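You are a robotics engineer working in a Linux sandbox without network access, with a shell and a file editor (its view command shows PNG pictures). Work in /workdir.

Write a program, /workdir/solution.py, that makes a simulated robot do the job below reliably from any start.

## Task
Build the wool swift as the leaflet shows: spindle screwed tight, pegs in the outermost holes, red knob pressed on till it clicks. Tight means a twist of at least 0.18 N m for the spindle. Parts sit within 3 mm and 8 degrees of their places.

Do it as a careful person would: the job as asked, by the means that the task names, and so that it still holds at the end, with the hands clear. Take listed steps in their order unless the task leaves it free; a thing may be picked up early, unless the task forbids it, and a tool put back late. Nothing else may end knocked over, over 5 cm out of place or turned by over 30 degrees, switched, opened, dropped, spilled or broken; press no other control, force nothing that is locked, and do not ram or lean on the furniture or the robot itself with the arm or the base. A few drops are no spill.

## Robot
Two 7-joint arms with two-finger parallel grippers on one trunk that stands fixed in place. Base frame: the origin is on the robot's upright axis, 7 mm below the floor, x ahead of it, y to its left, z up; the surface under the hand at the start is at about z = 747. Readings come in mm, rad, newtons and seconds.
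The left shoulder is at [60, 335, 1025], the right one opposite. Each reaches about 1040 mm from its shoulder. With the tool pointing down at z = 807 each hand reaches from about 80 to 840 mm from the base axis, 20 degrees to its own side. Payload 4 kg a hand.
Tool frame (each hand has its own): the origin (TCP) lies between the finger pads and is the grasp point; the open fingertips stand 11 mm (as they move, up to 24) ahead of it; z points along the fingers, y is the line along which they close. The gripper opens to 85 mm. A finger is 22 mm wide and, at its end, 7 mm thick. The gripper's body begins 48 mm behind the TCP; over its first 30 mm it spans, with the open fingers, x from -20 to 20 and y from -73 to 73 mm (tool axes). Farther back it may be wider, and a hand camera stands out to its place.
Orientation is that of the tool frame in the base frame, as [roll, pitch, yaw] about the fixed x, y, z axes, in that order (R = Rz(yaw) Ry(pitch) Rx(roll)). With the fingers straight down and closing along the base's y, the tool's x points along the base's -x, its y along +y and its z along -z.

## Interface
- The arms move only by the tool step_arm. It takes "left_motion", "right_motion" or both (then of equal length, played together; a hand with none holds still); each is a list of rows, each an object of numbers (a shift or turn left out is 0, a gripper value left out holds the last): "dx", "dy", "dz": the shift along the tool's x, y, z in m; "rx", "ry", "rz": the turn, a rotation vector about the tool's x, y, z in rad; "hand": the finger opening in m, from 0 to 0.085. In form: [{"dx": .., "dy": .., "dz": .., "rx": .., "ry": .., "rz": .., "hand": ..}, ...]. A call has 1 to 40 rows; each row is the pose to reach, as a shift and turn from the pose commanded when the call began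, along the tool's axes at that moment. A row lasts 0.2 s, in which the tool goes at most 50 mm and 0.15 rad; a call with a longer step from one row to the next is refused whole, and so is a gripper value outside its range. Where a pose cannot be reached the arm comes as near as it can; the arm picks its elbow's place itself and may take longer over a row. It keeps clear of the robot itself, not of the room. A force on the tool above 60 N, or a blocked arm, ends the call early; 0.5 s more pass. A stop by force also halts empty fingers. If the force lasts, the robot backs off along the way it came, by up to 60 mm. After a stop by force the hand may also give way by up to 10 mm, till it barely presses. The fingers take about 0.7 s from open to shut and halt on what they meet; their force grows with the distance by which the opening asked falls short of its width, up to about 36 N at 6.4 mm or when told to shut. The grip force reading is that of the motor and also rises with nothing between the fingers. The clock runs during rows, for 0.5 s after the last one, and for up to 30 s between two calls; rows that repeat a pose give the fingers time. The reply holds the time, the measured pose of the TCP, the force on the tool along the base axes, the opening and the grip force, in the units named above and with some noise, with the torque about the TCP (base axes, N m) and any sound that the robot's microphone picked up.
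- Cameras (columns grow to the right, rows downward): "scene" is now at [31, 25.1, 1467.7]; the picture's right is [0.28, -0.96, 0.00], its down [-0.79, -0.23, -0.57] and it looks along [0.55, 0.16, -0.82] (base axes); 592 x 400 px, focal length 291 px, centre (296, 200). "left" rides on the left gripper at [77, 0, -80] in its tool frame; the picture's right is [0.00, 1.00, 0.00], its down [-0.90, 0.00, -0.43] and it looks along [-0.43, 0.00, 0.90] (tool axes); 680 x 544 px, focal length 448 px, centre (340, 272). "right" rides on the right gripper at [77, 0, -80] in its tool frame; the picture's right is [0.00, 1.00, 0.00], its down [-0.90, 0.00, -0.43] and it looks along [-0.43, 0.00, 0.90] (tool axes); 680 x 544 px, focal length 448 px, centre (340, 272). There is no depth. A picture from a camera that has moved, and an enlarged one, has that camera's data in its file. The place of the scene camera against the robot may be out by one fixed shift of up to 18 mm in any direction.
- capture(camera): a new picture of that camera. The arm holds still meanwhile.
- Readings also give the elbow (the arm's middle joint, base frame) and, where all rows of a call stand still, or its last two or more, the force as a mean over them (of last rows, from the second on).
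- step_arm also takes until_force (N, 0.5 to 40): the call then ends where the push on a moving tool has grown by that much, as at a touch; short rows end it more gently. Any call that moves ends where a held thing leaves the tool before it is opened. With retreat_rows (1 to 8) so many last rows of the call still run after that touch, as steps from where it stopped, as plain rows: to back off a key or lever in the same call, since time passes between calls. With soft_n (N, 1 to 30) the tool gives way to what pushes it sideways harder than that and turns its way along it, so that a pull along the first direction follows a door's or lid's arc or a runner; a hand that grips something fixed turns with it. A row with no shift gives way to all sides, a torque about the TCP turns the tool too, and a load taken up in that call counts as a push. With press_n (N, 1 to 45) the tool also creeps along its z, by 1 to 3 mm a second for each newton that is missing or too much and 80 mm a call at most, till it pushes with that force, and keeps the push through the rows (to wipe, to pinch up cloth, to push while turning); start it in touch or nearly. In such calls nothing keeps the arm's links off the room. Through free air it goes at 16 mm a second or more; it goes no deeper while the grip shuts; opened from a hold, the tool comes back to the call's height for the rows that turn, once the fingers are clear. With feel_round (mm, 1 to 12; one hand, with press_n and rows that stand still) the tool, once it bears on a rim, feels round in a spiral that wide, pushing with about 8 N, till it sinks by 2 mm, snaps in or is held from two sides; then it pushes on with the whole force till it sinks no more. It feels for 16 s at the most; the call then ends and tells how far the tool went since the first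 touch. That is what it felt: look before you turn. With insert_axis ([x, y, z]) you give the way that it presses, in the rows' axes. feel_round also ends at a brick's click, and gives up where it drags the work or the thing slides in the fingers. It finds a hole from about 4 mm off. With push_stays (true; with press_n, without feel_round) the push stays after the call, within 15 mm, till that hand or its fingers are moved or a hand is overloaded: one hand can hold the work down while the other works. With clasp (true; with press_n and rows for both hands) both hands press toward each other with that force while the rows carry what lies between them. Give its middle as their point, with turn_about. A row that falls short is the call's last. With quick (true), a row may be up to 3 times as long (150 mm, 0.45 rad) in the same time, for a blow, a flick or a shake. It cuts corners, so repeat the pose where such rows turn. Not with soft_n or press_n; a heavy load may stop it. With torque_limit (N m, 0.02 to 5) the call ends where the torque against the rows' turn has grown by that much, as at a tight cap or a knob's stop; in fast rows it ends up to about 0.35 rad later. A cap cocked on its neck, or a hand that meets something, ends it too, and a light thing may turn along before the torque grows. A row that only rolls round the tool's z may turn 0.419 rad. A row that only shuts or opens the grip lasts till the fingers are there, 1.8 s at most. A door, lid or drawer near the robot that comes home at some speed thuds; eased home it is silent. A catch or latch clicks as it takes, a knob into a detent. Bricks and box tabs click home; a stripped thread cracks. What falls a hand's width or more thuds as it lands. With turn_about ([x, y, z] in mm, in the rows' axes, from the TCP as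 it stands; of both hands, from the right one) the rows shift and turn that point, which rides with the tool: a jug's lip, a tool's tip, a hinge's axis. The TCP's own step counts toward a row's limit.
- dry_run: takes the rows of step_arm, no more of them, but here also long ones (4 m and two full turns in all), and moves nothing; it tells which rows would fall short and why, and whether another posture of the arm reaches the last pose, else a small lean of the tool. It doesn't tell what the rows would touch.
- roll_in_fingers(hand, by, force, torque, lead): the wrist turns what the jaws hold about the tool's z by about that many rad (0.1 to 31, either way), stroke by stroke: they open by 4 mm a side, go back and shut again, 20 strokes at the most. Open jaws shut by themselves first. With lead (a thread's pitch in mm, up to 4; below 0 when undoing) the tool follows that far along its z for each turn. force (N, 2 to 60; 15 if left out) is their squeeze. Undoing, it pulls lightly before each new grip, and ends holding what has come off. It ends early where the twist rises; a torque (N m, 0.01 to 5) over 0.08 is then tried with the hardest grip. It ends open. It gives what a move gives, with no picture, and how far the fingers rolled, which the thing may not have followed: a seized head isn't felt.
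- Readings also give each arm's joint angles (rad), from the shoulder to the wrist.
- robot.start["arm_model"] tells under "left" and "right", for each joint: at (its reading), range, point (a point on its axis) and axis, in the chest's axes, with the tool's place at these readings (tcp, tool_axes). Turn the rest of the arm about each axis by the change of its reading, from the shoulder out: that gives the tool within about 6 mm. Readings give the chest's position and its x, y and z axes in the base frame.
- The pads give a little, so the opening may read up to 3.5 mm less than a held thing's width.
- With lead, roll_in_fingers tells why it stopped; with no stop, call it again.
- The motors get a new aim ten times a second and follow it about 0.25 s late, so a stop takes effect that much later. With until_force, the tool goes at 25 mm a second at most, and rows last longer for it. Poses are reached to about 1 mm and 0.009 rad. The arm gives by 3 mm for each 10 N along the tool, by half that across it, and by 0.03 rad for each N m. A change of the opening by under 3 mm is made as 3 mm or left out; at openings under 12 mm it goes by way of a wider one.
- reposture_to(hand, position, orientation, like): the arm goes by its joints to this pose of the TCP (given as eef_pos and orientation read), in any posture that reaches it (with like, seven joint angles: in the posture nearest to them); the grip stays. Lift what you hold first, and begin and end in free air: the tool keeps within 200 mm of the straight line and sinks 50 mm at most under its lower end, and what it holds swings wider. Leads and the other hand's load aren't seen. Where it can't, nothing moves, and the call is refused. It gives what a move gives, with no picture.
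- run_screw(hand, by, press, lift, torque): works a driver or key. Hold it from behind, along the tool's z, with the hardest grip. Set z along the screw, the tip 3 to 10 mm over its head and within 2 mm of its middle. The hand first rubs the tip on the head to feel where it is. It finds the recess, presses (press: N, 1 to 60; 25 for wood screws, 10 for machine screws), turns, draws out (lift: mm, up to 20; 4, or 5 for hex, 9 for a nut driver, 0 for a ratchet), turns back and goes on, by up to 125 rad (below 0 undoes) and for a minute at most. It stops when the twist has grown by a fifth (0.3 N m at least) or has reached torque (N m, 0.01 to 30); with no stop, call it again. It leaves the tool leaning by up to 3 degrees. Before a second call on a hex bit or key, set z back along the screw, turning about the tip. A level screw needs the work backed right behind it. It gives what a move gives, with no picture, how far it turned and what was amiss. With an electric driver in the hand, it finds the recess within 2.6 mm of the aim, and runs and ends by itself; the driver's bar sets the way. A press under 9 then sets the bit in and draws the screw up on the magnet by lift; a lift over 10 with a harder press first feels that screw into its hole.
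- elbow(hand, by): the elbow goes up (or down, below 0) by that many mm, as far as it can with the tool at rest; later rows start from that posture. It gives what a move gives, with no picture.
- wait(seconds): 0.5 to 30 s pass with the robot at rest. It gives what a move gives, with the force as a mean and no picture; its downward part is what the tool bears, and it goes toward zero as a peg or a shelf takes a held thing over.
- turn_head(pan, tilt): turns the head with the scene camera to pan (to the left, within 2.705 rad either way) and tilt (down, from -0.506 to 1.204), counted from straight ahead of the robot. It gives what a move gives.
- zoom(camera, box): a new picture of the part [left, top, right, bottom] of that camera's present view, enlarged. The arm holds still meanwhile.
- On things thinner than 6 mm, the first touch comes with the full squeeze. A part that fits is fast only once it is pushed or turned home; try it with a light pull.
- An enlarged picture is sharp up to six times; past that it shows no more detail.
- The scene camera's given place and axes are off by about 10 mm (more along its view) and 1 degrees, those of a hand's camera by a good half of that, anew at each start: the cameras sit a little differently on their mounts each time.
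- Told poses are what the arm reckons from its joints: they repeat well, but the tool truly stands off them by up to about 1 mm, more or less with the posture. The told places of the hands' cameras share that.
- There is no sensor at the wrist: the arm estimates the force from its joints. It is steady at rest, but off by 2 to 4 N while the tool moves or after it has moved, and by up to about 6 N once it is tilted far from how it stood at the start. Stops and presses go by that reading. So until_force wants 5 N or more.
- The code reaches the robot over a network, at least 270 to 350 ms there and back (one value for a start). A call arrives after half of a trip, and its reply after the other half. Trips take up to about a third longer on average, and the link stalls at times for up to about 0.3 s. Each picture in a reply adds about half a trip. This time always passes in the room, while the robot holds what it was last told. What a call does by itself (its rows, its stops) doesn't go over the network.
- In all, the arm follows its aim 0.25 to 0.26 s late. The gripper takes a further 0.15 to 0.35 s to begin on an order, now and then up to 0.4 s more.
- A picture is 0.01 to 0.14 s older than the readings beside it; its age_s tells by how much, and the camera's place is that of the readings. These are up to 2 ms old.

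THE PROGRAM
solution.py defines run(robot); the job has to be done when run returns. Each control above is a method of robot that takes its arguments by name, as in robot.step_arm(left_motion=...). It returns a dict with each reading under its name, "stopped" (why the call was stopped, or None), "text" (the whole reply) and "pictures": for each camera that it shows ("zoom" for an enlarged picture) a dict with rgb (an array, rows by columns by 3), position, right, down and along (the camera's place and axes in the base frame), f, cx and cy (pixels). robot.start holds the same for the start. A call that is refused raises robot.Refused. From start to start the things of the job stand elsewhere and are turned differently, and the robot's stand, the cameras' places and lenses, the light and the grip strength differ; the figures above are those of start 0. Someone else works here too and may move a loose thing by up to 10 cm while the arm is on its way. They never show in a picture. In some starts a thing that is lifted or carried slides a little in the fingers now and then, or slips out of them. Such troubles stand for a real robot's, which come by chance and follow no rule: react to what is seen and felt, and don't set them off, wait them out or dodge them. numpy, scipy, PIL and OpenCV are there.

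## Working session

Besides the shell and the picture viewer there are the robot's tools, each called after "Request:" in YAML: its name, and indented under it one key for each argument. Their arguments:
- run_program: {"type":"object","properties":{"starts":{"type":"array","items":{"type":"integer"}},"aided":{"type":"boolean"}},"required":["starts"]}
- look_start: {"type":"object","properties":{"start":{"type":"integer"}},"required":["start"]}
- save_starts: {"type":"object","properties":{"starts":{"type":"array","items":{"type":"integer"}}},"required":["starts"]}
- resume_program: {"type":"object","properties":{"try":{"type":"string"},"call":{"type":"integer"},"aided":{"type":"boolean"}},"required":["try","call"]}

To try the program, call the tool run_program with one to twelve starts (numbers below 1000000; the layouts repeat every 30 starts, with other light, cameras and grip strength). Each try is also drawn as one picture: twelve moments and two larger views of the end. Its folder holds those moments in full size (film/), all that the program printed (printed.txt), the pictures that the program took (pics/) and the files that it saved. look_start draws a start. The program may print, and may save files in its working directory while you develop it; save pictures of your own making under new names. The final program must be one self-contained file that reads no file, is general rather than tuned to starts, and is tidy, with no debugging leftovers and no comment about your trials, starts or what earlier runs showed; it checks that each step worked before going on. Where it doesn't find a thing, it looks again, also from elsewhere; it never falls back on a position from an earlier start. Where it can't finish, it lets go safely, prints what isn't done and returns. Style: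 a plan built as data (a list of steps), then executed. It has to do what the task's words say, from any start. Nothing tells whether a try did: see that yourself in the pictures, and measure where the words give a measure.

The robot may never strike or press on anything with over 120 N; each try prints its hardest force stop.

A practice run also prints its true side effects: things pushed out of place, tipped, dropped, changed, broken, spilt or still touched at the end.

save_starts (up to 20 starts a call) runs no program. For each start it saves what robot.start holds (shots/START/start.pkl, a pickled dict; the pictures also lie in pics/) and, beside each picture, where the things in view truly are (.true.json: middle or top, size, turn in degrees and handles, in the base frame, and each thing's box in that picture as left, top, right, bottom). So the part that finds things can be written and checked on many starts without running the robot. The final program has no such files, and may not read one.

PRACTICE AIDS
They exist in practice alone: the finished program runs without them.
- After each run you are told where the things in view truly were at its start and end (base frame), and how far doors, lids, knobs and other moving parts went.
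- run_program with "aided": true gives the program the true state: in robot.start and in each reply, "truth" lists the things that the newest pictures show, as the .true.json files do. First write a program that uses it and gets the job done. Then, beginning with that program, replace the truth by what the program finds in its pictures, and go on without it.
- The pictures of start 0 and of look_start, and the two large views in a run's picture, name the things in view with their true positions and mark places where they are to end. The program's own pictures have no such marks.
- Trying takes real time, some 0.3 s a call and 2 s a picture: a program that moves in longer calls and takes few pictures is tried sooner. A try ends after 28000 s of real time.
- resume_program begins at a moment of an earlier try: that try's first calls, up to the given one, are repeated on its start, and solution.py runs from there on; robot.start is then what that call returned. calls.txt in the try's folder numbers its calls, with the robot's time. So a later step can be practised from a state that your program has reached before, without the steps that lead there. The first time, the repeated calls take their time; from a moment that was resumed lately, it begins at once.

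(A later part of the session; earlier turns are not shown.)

```bash
cd /workdir && ls && ls src dev && wc -l src/*.py && cat src/b_parts.py
```

```text
dev
pics
runs
shots
solution.py
src
start0
tmp
dev:
ed.py
fk.py
lib.py
lint.py
m0.py
mc.py
mk.sh
mont.py
pics.py
plan.py
refind.py
show.py
slides.py
suffix.py
tb.sh
tr.sh
truth.py
x0.py
x1.py

src:
a_geometry.py
b_parts.py
c_vision.py
d_hand.py
e_bench.py
f_handling.py
g_build.py
  152 src/a_geometry.py
  116 src/b_parts.py
  332 src/c_vision.py
  227 src/d_hand.py
  274 src/e_bench.py
  274 src/f_handling.py
  464 src/g_build.py
 1839 total


# ---------------------------------------------------------------- the kit

# Redness, yellowness and brightness beside the table's, then how far each of them strays.
DARK_WOOD = np.array([[0.45, 0.28, -0.65], [0.16, 0.35, 1.2]])
LIGHT_WOOD = np.array([[0.27, 0.27, -0.28], [0.08, 0.15, 0.8]])
BLOCK_WOOD = np.array([[0.41, 0.38, -0.55], [0.14, 0.25, 1.2]])
PEG_WOOD = np.array([[0.38, 0.12, -1.25], [0.22, 0.20, 0.4]])
WHITE = np.array([[0.04, 0.00, 0.15], [0.06, 0.10, 0.3]])
RED = np.array([[1.10, -0.06, -0.80], [0.33, 0.25, 1.0]])
BLACK = np.array([[0.02, -0.05, -1.40], [0.20, 0.30, 0.4]])
BARE_TABLE = np.array([[-0.01, 0.00, -0.10], [0.04, 0.09, 0.8]])
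HOLE_STRAY = np.array([0.15, 0.25, 0.3])
TINT_AXES = np.array([[1, -1, 0], [0, 1, -1], [1 / 3, 1 / 3, 1 / 3]]).T

OUTER_HOLE = 210.0
ANY_HEADING = range(0, 360, 15)
QUARTERS = np.arange(0, 360, 90)


@dataclass(eq=False)
class Shape:
    """A part's form, with its origin under its middle and z up as it is fitted."""
    pieces: list                # convex pieces, each as its corners
    tint: np.ndarray
    rims: list = ()             # the rims of its holes
    faint: list = ()            # more pieces, too faint to look for
    is_round: bool = False
    notch_up: bool = None
    rests: tuple = (0,)         # the rolls about its x in which it may lie on the table, the usual one first
    pinch: tuple = None         # the height and width where a round one is gripped, and how far the fingertips pass

    def __post_init__(self):
        pieces = [*self.pieces, *self.faint]
        self.corners = np.vstack(pieces)
        self.boxes = np.array([(piece.min(0), piece.max(0)) for piece in pieces])
        self.size = np.ptp(self.corners, axis=0)
        self.middle = UP * self.size[2] / 2
        if self.is_round:
            self.skin = np.vstack([np.vstack(spaced(*np.split(piece[::2], 2))) for piece in pieces])
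        else:
            self.skin = np.array([p for box in self.boxes for p in itertools.product(*map(spaced, *box))])

    def width(self, grip):
        """How wide it is between the fingers of a tool that stands so in its frame."""
        return self.pinch[1] if self.is_round else abs(grip.y) @ self.size

    def resting(self, roll):
        """The pose in which it lies, rolled so far about its x, with its middle over the origin."""
        pose = Pose(turn([np.radians(roll), 0, 0])) @ Pose(p=-self.middle)
        return pose.raised(-(pose @ self.corners)[:, 2].min())


def spaced(a, b):
    return np.linspace(a, b, int(np.max(abs(b - a)) / 10) + 2)


def ring(z, radius, x=0.0):
    return radius * towards(np.arange(32) * 360 / 32) + (x, 0, z)


def turned(*profile):
    """The pieces of a lathe-turned form, given by (height, radius) pairs."""
    return [np.vstack([ring(*a), ring(*b)]) for a, b in itertools.pairwise(profile) if b[0] > a[0]]


def slab(x0, x1, width, z0, z1):
    return box_corners(np.array([[(x0, -width / 2, z0), (x1, width / 2, z1)]], float))


def bar(length, height, tint, notch_up, bore, peg_holes=()):
    cuts = np.linspace(15.5, length / 2, 4)
    pieces = [slab(side * a, side * b, 30, 0, height) for a, b in itertools.pairwise(cuts) for side in (1, -1)]
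    low, high = (0, height / 2) if notch_up else (height / 2, height)
    rims = [ring(z, bore / 2) for z in (high, low)]
    rims += [ring(z, 4.9, side * x) for z in (height, 0) for x in peg_holes for side in (1, -1)]
    return Shape(pieces + [slab(-15.5, 15.5, 30, low, high)], tint, rims, notch_up=notch_up, rests=(0, 90, 180))


BASE = bar(270, 18, DARK_WOOD, True, 12.0)
FOOT = bar(270, 18, DARK_WOOD, False, 6.8)
LOWER_ARM = bar(460, 16, LIGHT_WOOD, True, 8.5, (130, 170, OUTER_HOLE))
UPPER_ARM = bar(460, 16, LIGHT_WOOD, False, 8.5, (130, 170, OUTER_HOLE))
SPINDLE = Shape(turned((0, 2.8), (13, 2.8), (13, 14.8), (23, 14.8), (26, 13), (31, 18.7), (53, 18.7)), DARK_WOOD,
                faint=turned((53, 4), (89, 4)), is_round=True, rests=(90,), pinch=(43, 38, 10))
WASHER = Shape(turned((0, 21.2), (9, 21.2)), WHITE, [ring(9, 4.25)], is_round=True, pinch=(4.5, 42, 3.5))
KNOB = Shape(turned((0, 11.2), (17, 11.2), (22, 7.3)), RED, [ring(0, 4.2)],
             is_round=True, rests=(0, 90, 180), pinch=(11, 22, 7))
PEG = Shape(turned((0, 3), (2, 4.5), (14, 4.5), (14, 9), (26, 9), (34, 7), (88, 7), (96, 9), (106, 9), (112, 5.5)),
            PEG_WOOD, is_round=True, rests=(90,), pinch=(60, 14, 16))
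PEG_COLLAR = Shape(PEG.pieces[2:4], PEG_WOOD, faint=PEG.pieces[4:], is_round=True)
BLOCK = Shape([slab(-60, 60, 200, 0, 20)], BLOCK_WOOD)

PEGS = [f"peg {k + 1}" for k in range(4)]
KIT = {"lower arm": LOWER_ARM, "upper arm": UPPER_ARM, "base": BASE, "foot": FOOT, "block": BLOCK,
       "washer": WASHER, "knob": KNOB, **dict.fromkeys(PEGS, PEG), "spindle": SPINDLE}
PLACES_ON_BLOCK = {"washer": (31, 5, 20), "knob": (31, 72, 20),
                   **{name: (-34, y, 6) for name, y in zip(PEGS, (-75, -25, 25, 75))}}


@dataclass(eq=False)
class Part:
    """A part and where it is: on its carrier (a hand or another part), or else in the room."""
    name: str
    shape: Shape
    place: Pose = None
    carrier: object = None

    pose = property(lambda self: self.carrier.pose @ self.place if self.carrier else self.place)
    middle = property(lambda self: self.pose @ self.shape.middle)
    skin = property(lambda self: self.pose @ self.shape.skin)
    held_width = property(lambda self: self.shape.width(self.place.inv))

    def put(self, pose, carrier=None):
        self.place, self.carrier = carrier.pose.inv @ pose if carrier else pose, carrier
```

```bash
cd /workdir && cat src/g_build.py
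```

```text
# ---------------------------------------------------------------- building

CROSS = np.array([r * towards(heading) for heading in (0, 180, 90, 270) for r in (0, 35, 70, 100, 130)])
SWEEP = 280.0           # the radius kept free for the turning arms
THREAD = 4.5            # how far the spindle screws down
PITCH = 1.0
TIGHT = 0.3             # N m


@dataclass
class Joint:
    """How a part sits on its carrier: how high, at which headings, and how far it goes down from the first touch."""
    carriers: list
    height: float
    headings: tuple
    depth: float
    force: float = 7.0
    offsets: tuple = (0.0,)


JOINTS = {
    "foot": Joint(["base"], 0, (90, 270), 18),
    "spindle": Joint(["base"], 9.5, ANY_HEADING, 8.5, force=6),
    "washer": Joint(["base"], 58, ANY_HEADING, 36),
    "lower arm": Joint(["base"], 67, ANY_HEADING, 27),
    "upper arm": Joint(["lower arm"], 0, (90, 270), 19),
    "knob": Joint(["lower arm"], 18.5, ANY_HEADING, 8.5),
    **dict.fromkeys(PEGS, Joint(["lower arm", "upper arm"], 2, ANY_HEADING, 14, 9, (OUTER_HOLE, -OUTER_HOLE))),
}
MATES = {"base": "foot", "lower arm": "upper arm"}


def collar_gap(seat, view):
    """How far the collar of a peg is seen to stand above the arm."""
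    match = best_match((fit(PEG_COLLAR, seat.pose.raised(gap), [view], (0.3, 0.3, 5, 2, 2, 0), frame=Pose())
                        for gap in (0, 4, 8)), enough=1)
    return match.pose.p[2] - seat.pose.p[2] if match.support > FOUND else 0


class Builder(Handler):
    """The steps of the leaflet."""

    def __init__(self, robot):
        super().__init__(robot)
        self.base, self.lower_arm = self.parts["base"], self.parts["lower arm"]
        self.fitted_pegs = []

    def foot_holds(self, foot, points):
        """The ways to hold the end of a foot, leaning away from the other hand: (cost, hand, grip, opening)."""
        for hand, outward, lean in itertools.product(self.hands, (0, 180), (-30, -40, -50, 52)):
            grip = pointing_down(112 * towards(outward) + 13 * UP, outward + 180 * (lean > 0), lean)
            grip = grip.advanced(5 - fingertip(30))
            crowding = hand.crowding(foot @ grip, pointing_down(foot.p + 100 * UP, foot.heading + outward + 180))
            if hand.sign * towards(foot.heading + outward)[1] > 0.2 and crowding < 0.95:
                effort, gap = self.access(hand, foot @ grip, 30, points)
                yield effort + 2 * crowding ** 4, hand, grip, gap

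    def arm_ends(self, stand):
        """Headings between two feet where the left hand may hold an arm, with the right one's strain at its far end."""
        for end in stand.heading + 45 + QUARTERS:
            hole = stand.p - OUTER_HOLE * towards(end)
            if abs(wrap(end - 90)) < 62:
                yield min(self.right.strain(*(pointing_down(hole + up * UP, 0) for up in (130, 240))), 5), end

    def choose_site(self):
        """Where the base is to lie, so that the swift turns freely in easy reach, and what lies in the way."""
        loose = [self.parts[name] for name in ("foot", "lower arm", "upper arm", "spindle")]
        fixed, points = self.obstacles(self.base, *loose), self.obstacles(self.base, loose[0], loose[-1])
        sites = [level((x, y, self.table.height), heading)
                 for x in range(380, 700, 15) for y in range(-150, 300, 15) for heading in range(0, 180, 15)]
        feet = np.array([site @ CROSS for site in sites])

        def nearness(these, those, wanted=75):
            return (np.maximum(0, wanted - KDTree(those[:, :2]).query(these[..., :2])[0].min(1)) / 25) ** 3

        hindrance = np.array([nearness(feet[:, :10] if part.shape is FOOT else feet, part.skin) for part in loose])
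        costs = (norm((feet[:, 0, :2] - (490, 50)) / 150) ** 2 + np.minimum(hindrance, 1.5).sum(0)
                 + nearness(feet, fixed) + 4 * nearness(feet[:, :1], fixed[fixed[:, 2] > feet[0, 0, 2] + 55], SWEEP)
                 + ~self.table.bears(feet, 40).all(1) + np.where(self.table.bears(feet, 20).all(1), 0, np.inf))
        best, = cheapest([(costs[k] + hold[0] + min(self.arm_ends(sites[k]))[0]
                           + self.right.strain(pointing_down(sites[k].p + 170 * UP, 30)), k)
                          for k in np.argsort(costs)[:200] for heading in (0, 90)
                          for hold in self.foot_holds(sites[k].spun(heading), points)], "stand the swift")
        return sites[best], [part for part, cost in zip(loose, hindrance[:, best]) if cost > 1.5]

    def lay_base(self):
        site, in_the_way = self.choose_site()
        for part in in_the_way:
            self.lay_ready(part, [site.raised(40).spun(heading) for heading in ANY_HEADING], site @ CROSS)
        goals = [site, site.spun(180)]
        self.lay_down(self.take(self.base, goals), goals)
        if norm(self.base.pose.p - site.p) > 12:
            raise Trouble("the base did not stay where it was put")

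    def check_bars(self, bars, view, is_crossed=False):
        """Looks for a bar of the swift, or for two crossed ones; each may turn by itself, but all share one hub."""
        lengthwise = 3 if is_crossed or len(bars) == 2 else 4
        for bar in bars:
            hub = bar.pose.p
            if not self.check(bar, view, (lengthwise, 4, 1, 0, 2 if "arm" in bar.name else 0, 4)):
                return False
            if bar.carrier:
                seen = bar.pose
                self.base.put(self.base.pose.shifted(seen.p - hub))
                bar.put(seen, bar.carrier)
        return True

    def bars_at(self, seat):
        """The bar that carries a seat, and the one that crosses it there."""
        mate = self.parts.get(MATES.get(seat.carrier.name))
        return [seat.carrier, mate] if seat.shape is not PEG and mate.carrier is seat.carrier else [seat.carrier]

    def seats(self, name):
        """The places where a part belongs, each as a part that sits there."""
        joint = JOINTS[name]
        return [Part(name, KIT[name], level((offset, 0, joint.height), heading), self.parts[carrier])
                for carrier in joint.carriers for offset in joint.offsets for heading in joint.headings]

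    def misfit(self, part):
        """How far a part is off the nearest of its seats, sideways and upwards, and that seat."""
        marks = [(0, 0, 0), (0, 0, 25) if part.shape.is_round else (25, 0, 0)]
        return min(((norm(off[:, :2]).mean(), off[0, 2], seat) for seat in self.seats(part.name)
                    for off in [seat.pose.inv @ part.pose @ marks - marks]), key=first)

    def is_on(self, part):
        """Whether a part is on its seat, though perhaps not right down; if so, it moves with its carrier from now."""
        aside, proud, seat = self.misfit(part)
        if part.carrier in self.hands or aside > 4 or not -8 < proud < JOINTS[part.name].depth - 3:
            return False
        part.put(part.pose, seat.carrier)
        return True

    def mount(self, name, seats=None):
        """Takes a part to the handiest of its seats and leaves it there."""
        part, seats = self.parts[name], seats or self.seats(name)
        if not self.is_on(part):
            goals = [seat.pose for seat in seats]
            hand = self.take(part, goals)
            seat = seats[cheapest([self.best_goal(hand, part, part.place.inv, goals)], f"fit the {name}")[0]]
            self.insert(hand, seat, JOINTS[name])
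            self.let_go(hand)
            part.put(seat.pose, seat.carrier)

    def lookouts(self, hand, tool, seat):
        """Poses near the tool's from which the camera looks down on the load and its seat, side by side;
        a peg shows best against the table."""
        part, points, covers = hand.load, self.obstacles(hand.load), self.covers(hand.load)
        bars, marks = np.vstack([bar.skin for bar in self.bars_at(seat)]), [part.shape.skin, *part.shape.rims[:1]]

        def cost(pose):
            view, load = hand.view_from(pose), pose @ part.place
            return (norm((pose.p - tool.p) / (300, 300, 60)) + min(hand.strain(pose), 5) / 10 + self.whim() / 3
                    + max(0, angle_between(view.eye.p - seat.pose.p, UP) - 50) / 15
                    - (part.shape is PEG) * self.table.bears(2 * load.p - view.eye.p, 30)
                    - 3 * view.share_shown(bars, seat.pose.p, [Cover(load, grown(part.shape.boxes, 3))])
                    - 2 * sum(view.share_shown(load @ each, load.p, covers) for each in marks))

        lean = np.arctan2(tool.x[2], -tool.z[2])
        steep = tool.nudged((0, 0, 0, 0, np.clip(lean, -0.2, 0.7) - lean, 0))
        poses = [steep.shifted(aside * towards(heading) + up * UP)
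                 for aside in (25, 55, 90, 130) for heading in range(0, 360, 30) for up in (0, 30, 80)]
        best = []
        for pose in sorted((pose for pose in poses if self.is_free(hand, pose, points)), key=cost):
            if all(norm(pose.p - other.p) > 45 for other in best):
                best.append(pose)
        if not best:
            raise NoWay(f"there is no way to see the seat of the {part.name}")
        return best[:3]

    def feel_tip(self, hand, seat):
        """Touches the load's tip on the bar beside its hole, to learn how far it has slid along its length."""
        part, bar = hand.load, seat.carrier
        tool = Pose(seat.pose.R, bar.pose @ (-22, 0, bar.shape.size[2])) @ part.place.inv
        self.fly(hand, tool.raised(22))
        if hand.lower(tool.p[2] - 15, 6, 1.5) > 3:
            part.put(part.pose.advanced(tool.p[2] - hand.pose.p[2]), hand)
        hand.move(hand.pose.raised(16), 8)

    def sag(self, seat, view):
        """How far an arm is seen to have given way at this seat."""
        arm, covers = seat.carrier, self.covers(seat.carrier)
        dipped = [arm.pose.nudged((0, 0, 0, 0, dip / seat.place.p[0], 0)) for dip in (0, 6, 12, 18)]
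        match = best_match((fit(arm.shape, pose, [view], (1, 1, 1, 1, 1, 1), covers) for pose in dipped), enough=1)
        return (seat.pose.p - match.pose @ seat.place.p)[2] if match.support > FOUND else 0

    def insert(self, hand, seat, joint):
        """Lines the load up over its seat by eye, and lowers it there by feel."""
        part = hand.load

        def tool(lift):
            return (seat.pose @ part.place.inv).raised(lift)

        def goes_down(within=min(joint.depth / 2, 6.5)):
            with hand.partner.standing_firm():
                hand.lower(tool(-4.5).p[2], joint.force, 1.5, tries=1 if hand.partner.holds_work else 4)
            sag = max(0, self.sag(seat, hand.look()) - 2) if part.shape is PEG else 0
            off = hand.pose.p - tool(0).p
            return off[2] + sag < within and norm(off[:2]) < 8

        for lookout in self.lookouts(hand, tool(joint.depth + 20), seat):
            self.travel(hand, lookout)
            view = hand.look()
            if (self.check_load(hand, view) or part.shape.is_round) and self.check_bars(self.bars_at(seat), view):
                break
        else:
            raise Trouble(f"the {part.name} and its seat are not seen where they should be")
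        if part.shape is SPINDLE:
            self.feel_tip(hand, seat)
        self.fly(hand, tool(joint.depth + 16))
        hand.settle(tool(joint.depth + 5))
        if goes_down(2.5) if part.shape is PEG else goes_down():
            return
        for lift, feeling in ((0, {}), (5, {"feel_round": 5})):
            hand.move(hand.pose.raised(lift), 3)
            with hand.partner.standing_firm():
                hand.press(8, 1, **feeling)
            if goes_down():
                return
        raise Trouble(f"the {part.name} did not go down")

    def measure(self, part):
        """How far a fitted part stands proud of its seat, by a slanting look at it and its carrier."""
        (_, proud, seat), is_round = self.misfit(part), part.shape.is_round
        aslant = (seat.carrier if is_round else part).pose.heading + 45
        view = self.view_of(part.middle, 240 if is_round else 320, (-30, -20, -10, 0),
                            dislike=lambda eye: abs(wrap(eye.heading - aslant, 90)) / 15)
        part.put(part.pose)
        if self.check_bars(self.bars_at(seat), view, is_crossed=not is_round):
            part.put(level(seat.pose.p + proud * UP, part.pose.heading), seat.carrier)
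            slack = (0.6, 0.6, 5, 3, 3, 0) if is_round else (0.6, 0.6, 5, 0.5, 3, 4)
            if self.check(part, view, slack, Pose(), STILL_THERE if is_round else 0.65):
                return max(self.misfit(part)[1], collar_gap(seat, view) if part.shape is PEG else -np.inf)
        part.put(part.pose)
        raise Trouble(f"the {part.name} is not seen in its place")

    def fit_part(self, name, seats=None):
        """Puts a part on, looks whether it is right down, and presses on it till it is."""
        self.mount(name, seats)
        part = self.parts[name]
        for allowed, force in ((1.5, 10), (1.8, 16), (2.2, 28), (3, None)):
            if self.measure(part) < allowed:
                part.place = level(self.misfit(part)[2].place.p, part.place.heading)
                return
            if force:
                spot = 0 if part.shape in (PEG, FOOT) else 19
                self.push_down(part.pose @ (spot, 0, part.shape.size[2]), force)
        part.put(part.pose)
        raise Trouble(f"the {name} stands proud")

    def hold(self, hand, bar, grip, gap):
        """Takes hold of a bar that is to stay on the swift."""
        self.travel(hand, (bar.pose @ grip).raised(90))
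        hand.grip(85)
        if not self.check_bars([bar], hand.look()):
            raise Trouble(f"the {bar.name} is not where it was")
        hand.grip(gap)
        self.close_on(hand, bar.pose @ grip, bar.shape.width(grip))

    def screw_in_spindle(self):
        """One hand holds a foot while the other turns the spindle till it is tight."""
        spindle = self.parts["spindle"]
        self.mount("spindle")
        points = self.obstacles()
        holder, grip, gap, foot = cheapest([(*hold, foot) for foot in (self.base, self.parts["foot"])
                                            for hold in self.foot_holds(foot.pose, points)], "hold the base")
        self.hold(holder, foot, grip, gap)
        driver, seat = holder.partner, self.seats("spindle")[0]
        grip, = cheapest([(driver.strain(seat.pose @ grip) + cost, grip) for cost, grip in grips(SPINDLE, seat.pose)],
                         "turn the spindle")
        self.travel(driver, (seat.pose @ grip).raised(90))
        driver.grip(85)
        if not self.check_bars(self.bars_at(seat), driver.look()):
            raise Trouble("the base is not where it was")
        driver.grip(60)
        spindle.put(spindle.pose)   # counts as loose, to be looked for, unless the fingers find it there
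        self.close_on(driver, (seat.pose @ grip).raised(-1), SPINDLE.pinch[1])
        rolled = 0
        for _ in range(4):
            reply = driver.call("roll_in_fingers", hand=driver.side, by=18, force=15, torque=TIGHT, lead=PITCH)
            rolled += abs(reply["fingers rolled"])
            if reply["stopped"]:
                break
        for hand in (driver, holder):
            self.let_go(hand)
        spindle.put(seat.pose.raised(-THREAD), self.base)
        is_down = rolled / (2 * np.pi) * PITCH > THREAD - 1.5 or self.measure(spindle) < 2 - THREAD
        if not (is_down and "rose to the torque" in reply["text"]):
            raise Trouble("the spindle is not tight")
        spindle.put(seat.pose.raised(-THREAD), self.base)

    def fit_lower_arm(self):
        """It goes on pointing so that the upper arm can still be lifted off the table."""
        seats = self.seats("lower arm")
        waiting = KDTree(self.parts["upper arm"].skin[:, :2])
        room = [min(120, waiting.query(seat.skin[:, :2])[0].min()) for seat in seats]
        self.fit_part("lower arm", [seat for seat, gap in zip(seats, room) if gap > max(room) - 10])

    def knob_is_fast(self):
        """Whether it has been heard to click, and not to pop off again since."""
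        return ["pop", *(sound for sound in self.sounds if sound in ("click", "snap", "pop"))][-1] != "pop"

    def click_on_knob(self):
        knob = self.parts["knob"]
        if not self.is_on(knob):
            self.sounds.clear()
            self.mount("knob")
        for force in (35, 45):
            if not self.knob_is_fast():
                if self.measure(knob) > JOINTS["knob"].depth - 3:
                    knob.put(knob.pose)
                    raise Trouble("the knob has not slid onto the spindle")
                self.push_down(knob.pose @ (0, 0, 22), force)
        if not self.knob_is_fast():
            raise Trouble("the knob did not click")

    def turn_arms(self, holes, empty):
        """The left hand takes the arm opposite an empty hole, brings it to its own side, midway between two feet,
        and keeps hold of it. Gives that hole."""
        hand, arms = self.left, self.lower_arm
        for arm in (arms, self.parts["upper arm"]):
            arm.put(level(arm.pose.p, arm.pose.heading), arm.carrier)

        def options():
            points = self.obstacles(above=arms.pose.p[2])
            ends = self.arm_ends(self.base.pose)
            for hole, (strain, end), radius, flip in itertools.product(holes, ends, (135, 85), (0, 180)):
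                grip = pointing_down((-radius * np.sign(hole.place.p[0]), 0, fingertip(30) - 2), flip)
                angle, arm = wrap(end - bearing(arms.pose.p - hole.pose.p)), hole.carrier.pose
                if hole in empty or abs(angle) > 45:
                    effort, gap = self.access(hand, arm @ grip, 30, points)
                    effort += hand.strain(*(arm.spun(a) @ grip for a in spaced(0, angle))) + 3 * strain + 200 / radius
                    yield effort + abs(angle) / 60 + 100 * (hole not in empty), hole, grip, gap, end

        for _ in range(3):
            hole, grip, gap, end = cheapest(options(), "hold an arm")
            self.hold(hand, hole.carrier, grip, gap)
            hub, angle = level(arms.pose.p), wrap(end - bearing(arms.pose.p - hole.pose.p))
            turns = [hub.spun(a) @ hub.inv for a in np.linspace(0, angle, int(abs(angle) / 4) + 2)]
            hand.follow([each @ hand.pose for each in turns + turns[-1:]])
            arms.put(turns[-1] @ arms.pose, self.base)
            if hole in empty:
                return hole
            self.let_go(hand)
        raise Trouble("no empty hole could be brought round")

    def fit_peg(self):
        """The right hand pushes the handiest peg in while the left holds the other end of that arm."""
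        waiting = [self.parts[name] for name in PEGS if name not in self.fitted_pegs]
        peg = min(waiting, key=lambda peg: (peg.carrier in (None, self.parts["block"]), peg.pose.tilt > 30))
        seats = self.seats(peg.name)
        holes = seats[::len(ANY_HEADING)]
        if not self.is_on(peg):
            taken = np.array([self.parts[name].pose.p for name in PEGS if name != peg.name])
            empty = [hole for hole in holes if norm(taken - hole.pose.p).min() > 20]
        else:
            empty = [hole for hole in holes if norm(peg.pose.p - hole.pose.p) < 20]
        hole = self.turn_arms(holes, empty)
        seats = [seat for seat in seats if norm(seat.pose.p - hole.pose.p) < 1]
        try:
            self.fit_part(peg.name, seats)
        except NoWay:
            self.let_go(self.left)
            self.lay_ready(peg, [seat.pose for seat in seats])
            raise
        self.let_go(self.left)
        self.fitted_pegs.append(peg.name)

    def free_hands(self, keep_load=False):
        """Lets go of what is only held or has slipped away, and lays down what is carried unless it is to be kept."""
        for hand in self.hands:
            hand.call("wait", seconds=0.5)
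            if hand.load and hand.gap > 3 and hand.pose.p[2] < self.table.height + 200:
                with suppress(Stuck):
                    hand.move(hand.pose.raised(45), 10)
        for hand in self.hands:
            if hand.is_shut and not (hand.load and hand.gap > 3):
                self.let_go(hand)
        for hand in self.hands:
            if hand.load and not keep_load:
                self.lay_down(hand, self.resting_places(hand.load))

    def stand_clear(self):
        self.free_hands()
        for hand in self.hands:
            self.park(hand)

    def give_up(self):
        """Stands clear as best it can; a load that cannot be laid aside is lowered where it is."""
        with suppress(Trouble):
            return self.stand_clear()
        for hand in self.hands:
            with suppress(Trouble):
                if hand.load:
                    hand.lower(hand.pose.p[2] + self.table.height - hand.load.skin[:, 2].min(), 8, 3)
            with suppress(Trouble):
                if hand.is_shut:
                    self.let_go(hand)
                self.park(hand)

    def check_swift(self):
        """Whether the crossed feet, or the arms that hide them, are seen in their place; the arms may have spun."""
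        feet = self.base, self.parts["foot"]
        if feet[1].carrier is not self.base:
            return False
        view = self.view_of(self.base.middle, 380)
        spins = [level((0, 0, 0), spin) for spin in sorted(range(-90, 90, 5), key=abs)]
        if self.lower_arm.carrier is self.base and self.check(self.lower_arm, view, (2, 3, 1, 0, 2, 4), moves=spins):
            return True
        return any(self.check_bars([foot], view) for foot in feet)

    def take_stock(self):
        """After trouble: frees the hands and finds everything anew, first what was lost in mid-air."""
        with suppress(NoWay):
            self.free_hands(keep_load=self.setbacks % 2)
        loose = [part for part in self.others() if not part.carrier]
        if self.check_swift():
            loose.remove(self.base)
        for part in sorted(loose, key=lambda part: -part.skin[:, 2].min()):
            self.find(part)
        for part in loose:
            if part.name in JOINTS:
                self.is_on(part)
        self.check_block()


PLAN = [
    ("find the parts", Builder.survey),
    ("lay the base where there is room", Builder.lay_base),
    ("cross the foot over the base", Builder.fit_part, "foot"),
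    ("screw the spindle in tight", Builder.screw_in_spindle),
    ("put the washer on", Builder.fit_part, "washer"),
    ("put the lower arm on", Builder.fit_lower_arm),
    ("cross the upper arm over it", Builder.fit_part, "upper arm"),
    ("press the knob on till it clicks", Builder.click_on_knob),
    *[(f"push {name} into an outermost hole", Builder.fit_peg) for name in PEGS],
    ("press the knob on again if it has popped off", Builder.click_on_knob),
    ("stand clear", Builder.stand_clear),
]
ATTEMPTS = 8


def carry_out(builder, title, step, *arguments):
    for attempt in range(ATTEMPTS):
        builder.setbacks = attempt
        try:
            if attempt and step is not Builder.survey:
                builder.take_stock()
            step(builder, *arguments)
            return True
        except Trouble as trouble:
            print(f"{title}: {trouble}")
    return False


def run(robot):
    builder = Builder(robot)
    for number, entry in enumerate(PLAN):
        if not carry_out(builder, *entry):
            print("Not done:", "; ".join(title for title, *_ in PLAN[number:]))
            builder.give_up()
            return
    print("The swift is built.")
```

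```bash
cd /workdir && cat src/c_vision.py
```

```text
# ---------------------------------------------------------------- seeing

FOUND = 0.7         # the share of an outline that has to lie on a picture's edges
STILL_THERE = 0.45  # the same, for a thing that is seen where it should be
EDGE_BIAS = 0.3     # pixels by which outlines look shrunk


class View:
    """A picture and its camera."""

    def __init__(self, picture):
        axes = np.column_stack([picture[k] for k in ("right", "down", "along")])
        self.eye = Pose(Rotation.from_matrix(axes).as_matrix(), picture["position"])
        self.f, self.centre = picture["f"], np.array([picture["cx"], picture["cy"]]) - 0.5
        self.image = cv2.GaussianBlur(np.asarray(picture["rgb"], np.float32) ** 1.5, (0, 0), 0.7) + 1
        self.size = np.array(self.image.shape[1::-1])
        self.table_tint, self.covers = 0.0, []

    def project(self, points):
        local = self.eye.inv @ points
        return self.f * local[..., :2] / np.maximum(local[..., 2:], 1e-3) + self.centre

    def faces(self, points):
        return ((points - self.eye.p) @ self.eye.z).min() > 15

    def shows(self, points, covers=()):
        """Which points are in the picture and not hidden."""
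        pixels = self.project(points)
        seen = ((pixels > 3) & (pixels < self.size - 4)).all(-1)
        for cover in [*self.covers, *covers]:
            seen[seen] = ~cover.hides(self.eye.p, points[seen])
        return seen

    def share_shown(self, points, centre, covers):
        """The share of the points that is seen, where those near the centre count most."""
        return np.average(self.shows(points, covers), weights=(norm(points - centre) + 10) ** -2)

    def light(self, pixels):
        return cv2.remap(self.image, np.clip(pixels, -1, 9999).astype(np.float32), None, cv2.INTER_LINEAR,
                         borderMode=cv2.BORDER_REPLICATE)

    def tints(self, pixels):
        """Redness, yellowness and brightness beside the table's, at a table of pixels."""
        return tints_of(self.light(pixels)) - self.table_tint

    def greenest_tint(self):
        """The tint of the table, which is the least red of the bright things."""
        tints = tints_of(cv2.blur(self.image, (7, 7))[::7, ::7].reshape(-1, 3))
        tints = tints[tints[:, 2] > np.percentile(tints[:, 2], 90) - 0.5]
        return np.median(tints[tints[:, 0] < np.percentile(tints[:, 0], 10) + 0.025], 0)


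def tints_of(light):
    return np.log(light ** (2 / 3) + 10) @ TINT_AXES


def unlikeness(tints, model):
    return norm((tints - model[0]) / model[1])


def likeness(tints, model):
    return 1 / (1 + (unlikeness(tints, model) / 2.1) ** 8)


def along_loop(loop, pixels, spacing):
    """Evenly spaced points of a closed loop, with its outward normals in the picture."""
    sides = np.roll(pixels, -1, 0) - pixels
    run = np.r_[0, np.cumsum(norm(sides))]
    at = np.arange(spacing / 2, run[-1], spacing)
    k = np.searchsorted(run, at) - 1
    share = (at - run[k]) / (run[k + 1] - run[k])
    normals = unit(sides[k, ::-1] * (1, -1))
    normals *= np.sign(np.sum(normals * (pixels[k] - pixels.mean(0))))
    return loop[k] + share[:, None] * (np.roll(loop, -1, 0)[k] - loop[k]), normals


def outline(shape, pose, view, covers):
    """Points on the visible silhouette and hole rims, normals away from the material, and which are rims."""
    mask = np.zeros(view.size[::-1], np.uint8)
    found = [(np.zeros((0, 3)), np.zeros((0, 2)))]
    for corners in filter(view.faces, (pose @ piece for piece in shape.pieces)):
        pixels = view.project(corners)
        hull = cv2.convexHull(pixels.astype(np.float32), returnPoints=False)[:, 0]
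        cv2.fillConvexPoly(mask, np.round(pixels[hull] * 16).astype(np.int32), 1, shift=4)
        found.append(along_loop(corners[hull], pixels[hull], np.clip(norm(np.ptp(pixels, axis=0)) / 25, 2, 9)))
    edges = sum(len(points) for points, _ in found)
    found += [along_loop(rim, view.project(rim), 2.0) for rim in filter(view.faces, (pose @ r for r in shape.rims))]
    points, normals = map(np.vstack, zip(*found))
    is_rim = np.arange(len(points)) >= edges
    normals[is_rim] *= -1
    x, y = np.clip(np.round(view.project(points) + 2 * normals), 0, view.size - 1).astype(int).T
    keep = mask[y, x] == 0
    keep[is_rim] = view.shows(points[is_rim], [Cover(pose, shape.boxes)])
    keep[keep] = view.shows(points[keep], [*covers, Cover(pose, shape.boxes[len(shape.pieces):], np.inf)])
    return points[keep], normals[keep], is_rim[keep]


def find_edges(view, points, normals, is_rim, tint, reach):
    """How far along each normal the material really ends (pixels), and how clearly (0 to 1)."""
    pixels, normals = view.project(points)[:, None], normals[:, None]
    stray = np.where(is_rim[:, None], HOLE_STRAY, tint[1])[:, None]
    steps = np.arange(-reach - 3, reach + 4)
    tints = view.tints(pixels + steps[:, None] * normals)
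    inner, outer = tints[:, :-6], tints[:, 6:]
    drop = (inner - outer) / HOLE_STRAY
    leaving = np.where(is_rim[:, None], norm(drop) + drop[..., 2], unlikeness(outer, tint) - unlikeness(inner, tint))
    change = norm((tints[:, 4:-2] - tints[:, 2:-4]) / stray)
    clarity = likeness(inner, tint) * np.clip(leaving / 0.7, 0, 1) * change ** 2 / (change ** 2 + 0.25)
    best = np.argmax(clarity * (1 - 0.25 * (steps[3:-3] / reach) ** 2), 1)

    near = (best - reach)[:, None] + np.linspace(-3, 3, 25)
    colours = view.light(pixels + near[..., None] * normals)
    colours = colours / colours.mean(1, keepdims=True) @ TINT_AXES / stray
    colours -= colours[:, -1:]
    material = np.sum(colours * colours[:, :1], -1) / (norm(colours[:, :1]) ** 2 + 1e-6)
    halfway = near[:, 0] + 0.25 * (np.clip(3 * material - 1, 0, 1).sum(1) - 0.5)
    return halfway + EDGE_BIAS, clarity[np.arange(len(best)), best]


def compare(shape, pose, view, covers, frame, reach):
    """How far the picture's edges lie off the outline, how clear they are, and how the outline would move
    (pixels) if the shape were nudged in the frame's axes or looked a little fatter."""
    points, normals, is_rim = outline(shape, pose, view, covers)
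    if len(points) < 10:
        return None
    local = view.eye.inv @ points
    depth = local[:, 2:]
    pull = view.f / depth * np.c_[normals, -np.sum(normals * local[:, :2] / depth, 1)] @ view.eye.R.T @ frame.R
    fatter = np.hypot(1 if shape.is_round else 0.2, 0.2 * view.f / depth)
    slopes = np.c_[pull, np.cross(frame.inv @ points, pull), fatter]
    return *find_edges(view, points, normals, is_rim, shape.tint, reach), slopes


@dataclass
class Match:
    """Where a thing was seen, and which share of its outline agrees with that."""
    pose: Pose = None
    support: float = 0.0


def fit(shape, guess, views, slack, covers=(), frame=None, reach=12):
    """Moves a shape from the guess till its outline lies on the edges in the pictures.

    slack tells how far it may be off along and about the axes of the frame, which is given in the shape's own.
    """
    frame = frame or guess.inv @ level(guess @ shape.middle, guess.heading)
    spread = np.r_[slack[:3], np.radians(slack[3:]), 1]
    state = np.zeros(7)
    for reach in [max(3, round(reach * 0.7 ** k)) for k in (0, 0, 1, 2, 3, 4, 6, 8)] + [2]:
        pose = guess @ frame.nudged((state * spread)[:6]) @ frame.inv
        found = [compare(shape, pose, view, covers, pose @ frame, reach) for view in views]
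        if None in found or min(clarity.mean() for _, clarity, _ in found) < 0.1:
            return Match(guess)
        offsets, clarity, slopes = map(np.concatenate, zip(*found))
        offsets -= state[6] * slopes[:, 6]
        step, scaled = np.zeros(7), slopes * spread
        # Neighbouring points err alike, so many tell little more than a dozen.
        weights = clarity / max(reach, 3) / (1 + clarity.sum() / len(views) / 12)
        for scale in np.maximum(1.0, reach / np.array([1, 1.5, 2, 3])):
            weighed = scaled.T * weights / (1 + ((offsets - scaled @ step) / scale) ** 2) ** 2
            step = np.linalg.solve(weighed @ scaled + np.eye(7), weighed @ offsets - state)
        state += step
    agrees = (abs(offsets) < np.maximum(1.6, 0.5 * norm(slopes[:, :3]))) & (clarity > 0.25)
    shares = [part.mean() for part in np.split(agrees, np.cumsum([len(each[0]) for each in found[:-1]], dtype=int))]
    # A bar's long edges agree wherever it is slid along them, so the looser of x and y needs support of its own.
    ways = unit(slopes[:, :2])[:, spread[:2] >= max(1, *spread[:2])] ** 2
    return Match(pose, min([*shares, *(0.15 + agrees @ ways / (ways.sum(0) + 3))]))


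def best_match(matches, enough=0.85):
    """The best of the matches; it looks no further once one is good enough."""
    best = Match()
    for match in matches:
        best = max(match, best, key=lambda m: m.support)
        if best.support >= enough:
            break
    return best


def nearby(slack):
    """Shifts to start a fit from, the smallest first."""
    shifts = itertools.product(*[(0, -1.5 * s, 1.5 * s) if s >= 3 else (0,) for s in slack[:3]])
    return sorted(np.array(list(shifts)), key=norm)


def tool_in_picture(view, tool):
    """Where the picture shows the tool, by the black rubber faces of its open fingers."""
    rim = [(11, -26, 0), *((6.7, 7.2, 0) + 4.3 * towards(np.linspace(0, 90, 6)))]
    pad = np.array([(side * x, y, z) for x, z, _ in rim for side in (1, -1) for y in (42.75, 44.35)])
    pads, roots = Shape([pad, pad * (1, -1, 1)], BLACK), np.array([[(-15, -50, -30), (15, 50, -22)]])

    def fit_pads(match):
        for reach in (30, 10):
            match = fit(pads, match.pose, [view], (5, 5, 5, 1, 1, 1), [Cover(match.pose, roots)], Pose(), reach)
        return match

    return best_match(fit_pads(Match(tool @ Pose(p=shift))) for shift in nearby((4, 4, 4)))


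def camera_error(views, bars, shift):
    """What puts a camera right, so that its views show the bars where they are; the shift does so roughly."""
    whole = Shape([bar.pose @ piece for bar in bars for piece in bar.shape.pieces], DARK_WOOD)
    views = sorted(views, key=lambda view: -view.shows(whole.corners).sum())[:2]
    pose = Pose(p=-shift)
    for reach in (20, 10):
        pose = fit(whole, pose, views, (20, 20, 20, 2, 2, 2), frame=views[0].eye, reach=reach).pose
    return pose.inv


def shows_notch(view, shape, pose):
    """Whether the upper face of a bar is broken by the dark lines of a notch."""
    x, y = np.meshgrid(np.arange(-40, 40, 0.5), (-9, -7, 7, 9))
    light = view.tints(view.project(pose @ np.dstack([x, y, 0 * x + shape.size[2] * (pose.tilt < 90)])))[..., 2]
    dips = ndimage.uniform_filter1d(ndimage.grey_closing(light, (1, 90)) - light, 4)
    return np.sort(dips[:, 30:130].max(1))[1] > 0.11


def recognise(shape, guess, views, slack, covers):
    """A fit in which the notch counts too, since a bar's outline is much the same either way up."""
    match = fit(shape, guess, views, slack, covers)
    if shape.notch_up is not None and abs(match.pose.z[2]) > 0.7:
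        is_up = shape.notch_up == (match.pose.tilt < 90)
        if all(shows_notch(view, shape, match.pose) != is_up for view in views):
            match.support *= 0.4
    return match


def top_view(view, low, high, height, cell):
    """The tints on a level plane, on a grid from low to high (x, y), where they are seen, and the grid."""
    x, y = np.mgrid[low[0]:high[0]:cell, low[1]:high[1]:cell]
    grid = np.dstack([x, y, np.full(x.shape, height)])
    return view.tints(view.project(grid)), view.shows(grid), grid


class Table:
    """The table top as some views show it, and the other things that stand on it, as points to keep off."""
    LOW, HIGH, CELL = np.array([100, -950]), np.array([1300, 1000]), 5.0

    def __init__(self, views, height, covers=()):
        self.height = height
        bare = other = False
        for view in views:
            tints, seen, grid = top_view(view, self.LOW, self.HIGH, height, self.CELL)
            bare = bare | seen & (unlikeness(cv2.blur(tints, (3, 3)), BARE_TABLE) < 1)
            other = other | view.shows(grid, covers)
        # Patches that only a bar lies between belong together.
        patches = ndimage.binary_opening(bare, iterations=2)
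        labels = patches * ndimage.label(ndimage.binary_dilation(patches, iterations=6))[0]
        if not labels.any():
            raise Trouble("the table is not in sight")
        cells = np.argwhere(labels.T == 1 + np.argmax(np.bincount(labels.ravel())[1:])).astype(np.int32)
        top = cv2.fillConvexPoly(np.zeros(bare.shape, np.uint8), cv2.convexHull(cells), 1)
        self.inset = ndimage.distance_transform_edt(top) * self.CELL
        self.bounds = grid[top > 0].min(0), grid[top > 0].max(0)
        whole = np.flatnonzero(top.sum(1) > 0.95 * top.sum(1).max())
        self.left_edge = grid[whole, -1 - top[whole, ::-1].argmax(1), :2].T
        other = ndimage.binary_opening(other & ~bare & (self.inset > 20), np.ones((9, 9)))
        # Such a thing may rise as steeply as the leaflet does from its front edge, right up to its sides.
        rise = ndimage.maximum_filter(20 + 2.2 * self.CELL * np.cumsum(other, 0), (3, 25))
        rise, heights = rise * ndimage.maximum_filter(other, (3, 7)), np.arange(10, 300, 20)
        solid = rise[::3, ::3, None] > heights
        self.clutter = (grid[::3, ::3, None] + heights[:, None] * UP)[solid & ~ndimage.binary_erosion(solid)]

    def settled(self, shape, pose):
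        """The pose, made to lie right on the table if it nearly does."""
        flat = level(pose.p, pose.heading) if pose.tilt < 8 else pose
        gap = (flat @ shape.corners)[:, 2].min() - self.height
        return flat.raised(-gap) if gap < 3 else pose

    def bears(self, points, margin=0.0):
        """Which points lie over the table, so far from its edges."""
        cells = np.clip((points[..., :2] - self.LOW) / self.CELL + 0.5, 0, np.array(self.inset.shape) - 1).astype(int)
        return self.inset[cells[..., 0], cells[..., 1]] > margin


def likely_places(shape, rest, view, table, bounds, covers):
    """Level frames, on the table or on what covers it, in which something of this footprint and colour may rest."""
    cell, middle = 2.0 if shape.is_round else 3.0, rest @ shape.middle
    tints, seen, grid = top_view(view, *bounds, table.height + middle[2], cell)
    like = np.where(seen, likeness(tints, shape.tint), 0.3).astype(np.float32)
    half = int(norm(shape.size) / 2 / cell) + 8
    best, headings = np.zeros(like.shape), np.zeros(like.shape)
    for heading in range(0, 180, 12 if shape.is_round else 2):
        stamp = np.zeros((2 * half + 1,) * 2, np.uint8)
        for piece in shape.pieces:
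            flat = (level((0, 0, 0), heading) @ rest @ piece)[:, 1::-1] / cell + half
            cv2.fillConvexPoly(stamp, cv2.convexHull(np.round(flat * 16).astype(np.int32)), 1, shift=4)
        away = cv2.distanceTransform(1 - stamp, cv2.DIST_L2, 3) * cell
        around = (away > 4) & (away < 14)
        for half_turns in (0, 1) if shape.is_round else (0,):
            score = cv2.filter2D(like, -1, np.rot90(stamp / stamp.sum() - around / around.sum(), 2 * half_turns))
            headings[score > best] = heading + 180 * half_turns
            best = np.maximum(best, score)
    peaks = (best == ndimage.maximum_filter(best, 15)) & (best > 0.2)
    peaks[peaks] = table.bears(grid[peaks])
    places = []
    for k in np.argsort(-best[peaks]):
        ray = view.eye.p - grid[peaks][k]
        lifted = grid[peaks][k] + np.outer(range(0, 100, 10), ray / ray[2])
        places += [level(point - middle, headings[peaks][k]) for point in lifted[view.shows(lifted, covers)][:1]]
    return places[:5]


def search(part, view, table, bounds, covers):
    """Matches of a loose part that lies somewhere on the table in this picture, the best first."""
    shape, matches = part.shape, []
    for roll in shape.rests if part.place else shape.rests[:1]:
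        rest = shape.resting(roll)
        slack = (8, 8, 12, 6, 6 * (roll != 90), 15) if shape.is_round else (8, 8, 15, 0, 3, 4)
        slides = [Pose(p=(x, 0, 0)) for x in ((0,) if shape.is_round else (0, 20, -20, 40, -40))]
        # A footprint does not tell which way a thing on its side points, least of all the knob's square one.
        spins = range(0, 360, 360 if roll != 90 else 30 if shape is KNOB else 180)
        for place in likely_places(shape, rest, view, table, bounds, covers):
            for guess in [place.spun(spin) @ rest for spin in spins]:
                matches.append(best_match(recognise(shape, guess @ slide, [view], slack, covers) for slide in slides))
    return sorted(matches, key=lambda match: -match.support)


def triangulate(shape, sightings, views, covers):
    """The best match in two views of a part that was sighted in the first, and may lie or lean on something."""
    def matches(rise, roll, pitch):
        for pose in sightings:
            middle = pose @ shape.middle
            ray, lean = views[0].eye.p - middle, np.radians([roll, pitch]) @ towards(pose.heading + QUARTERS[:2])
            guess = Pose(turn(lean), middle + rise / ray[2] * ray) @ pose.shifted(-middle)
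            yield recognise(shape, guess, views, (8, 8, 8, 8 if shape.is_round or roll else 3, 8, 10), covers)

    leans = [(25, 0), (-25, 0)] if shape.is_round else [(0, 8), (0, -8), (30, 0), (-30, 0)]
    return best_match(best_match(matches(rise, *lean), enough=1)
                      for lean in [(0, 0), *leans * (shape is not KNOB)] for rise in (0, 10, -10, 20, 30, 45))
```

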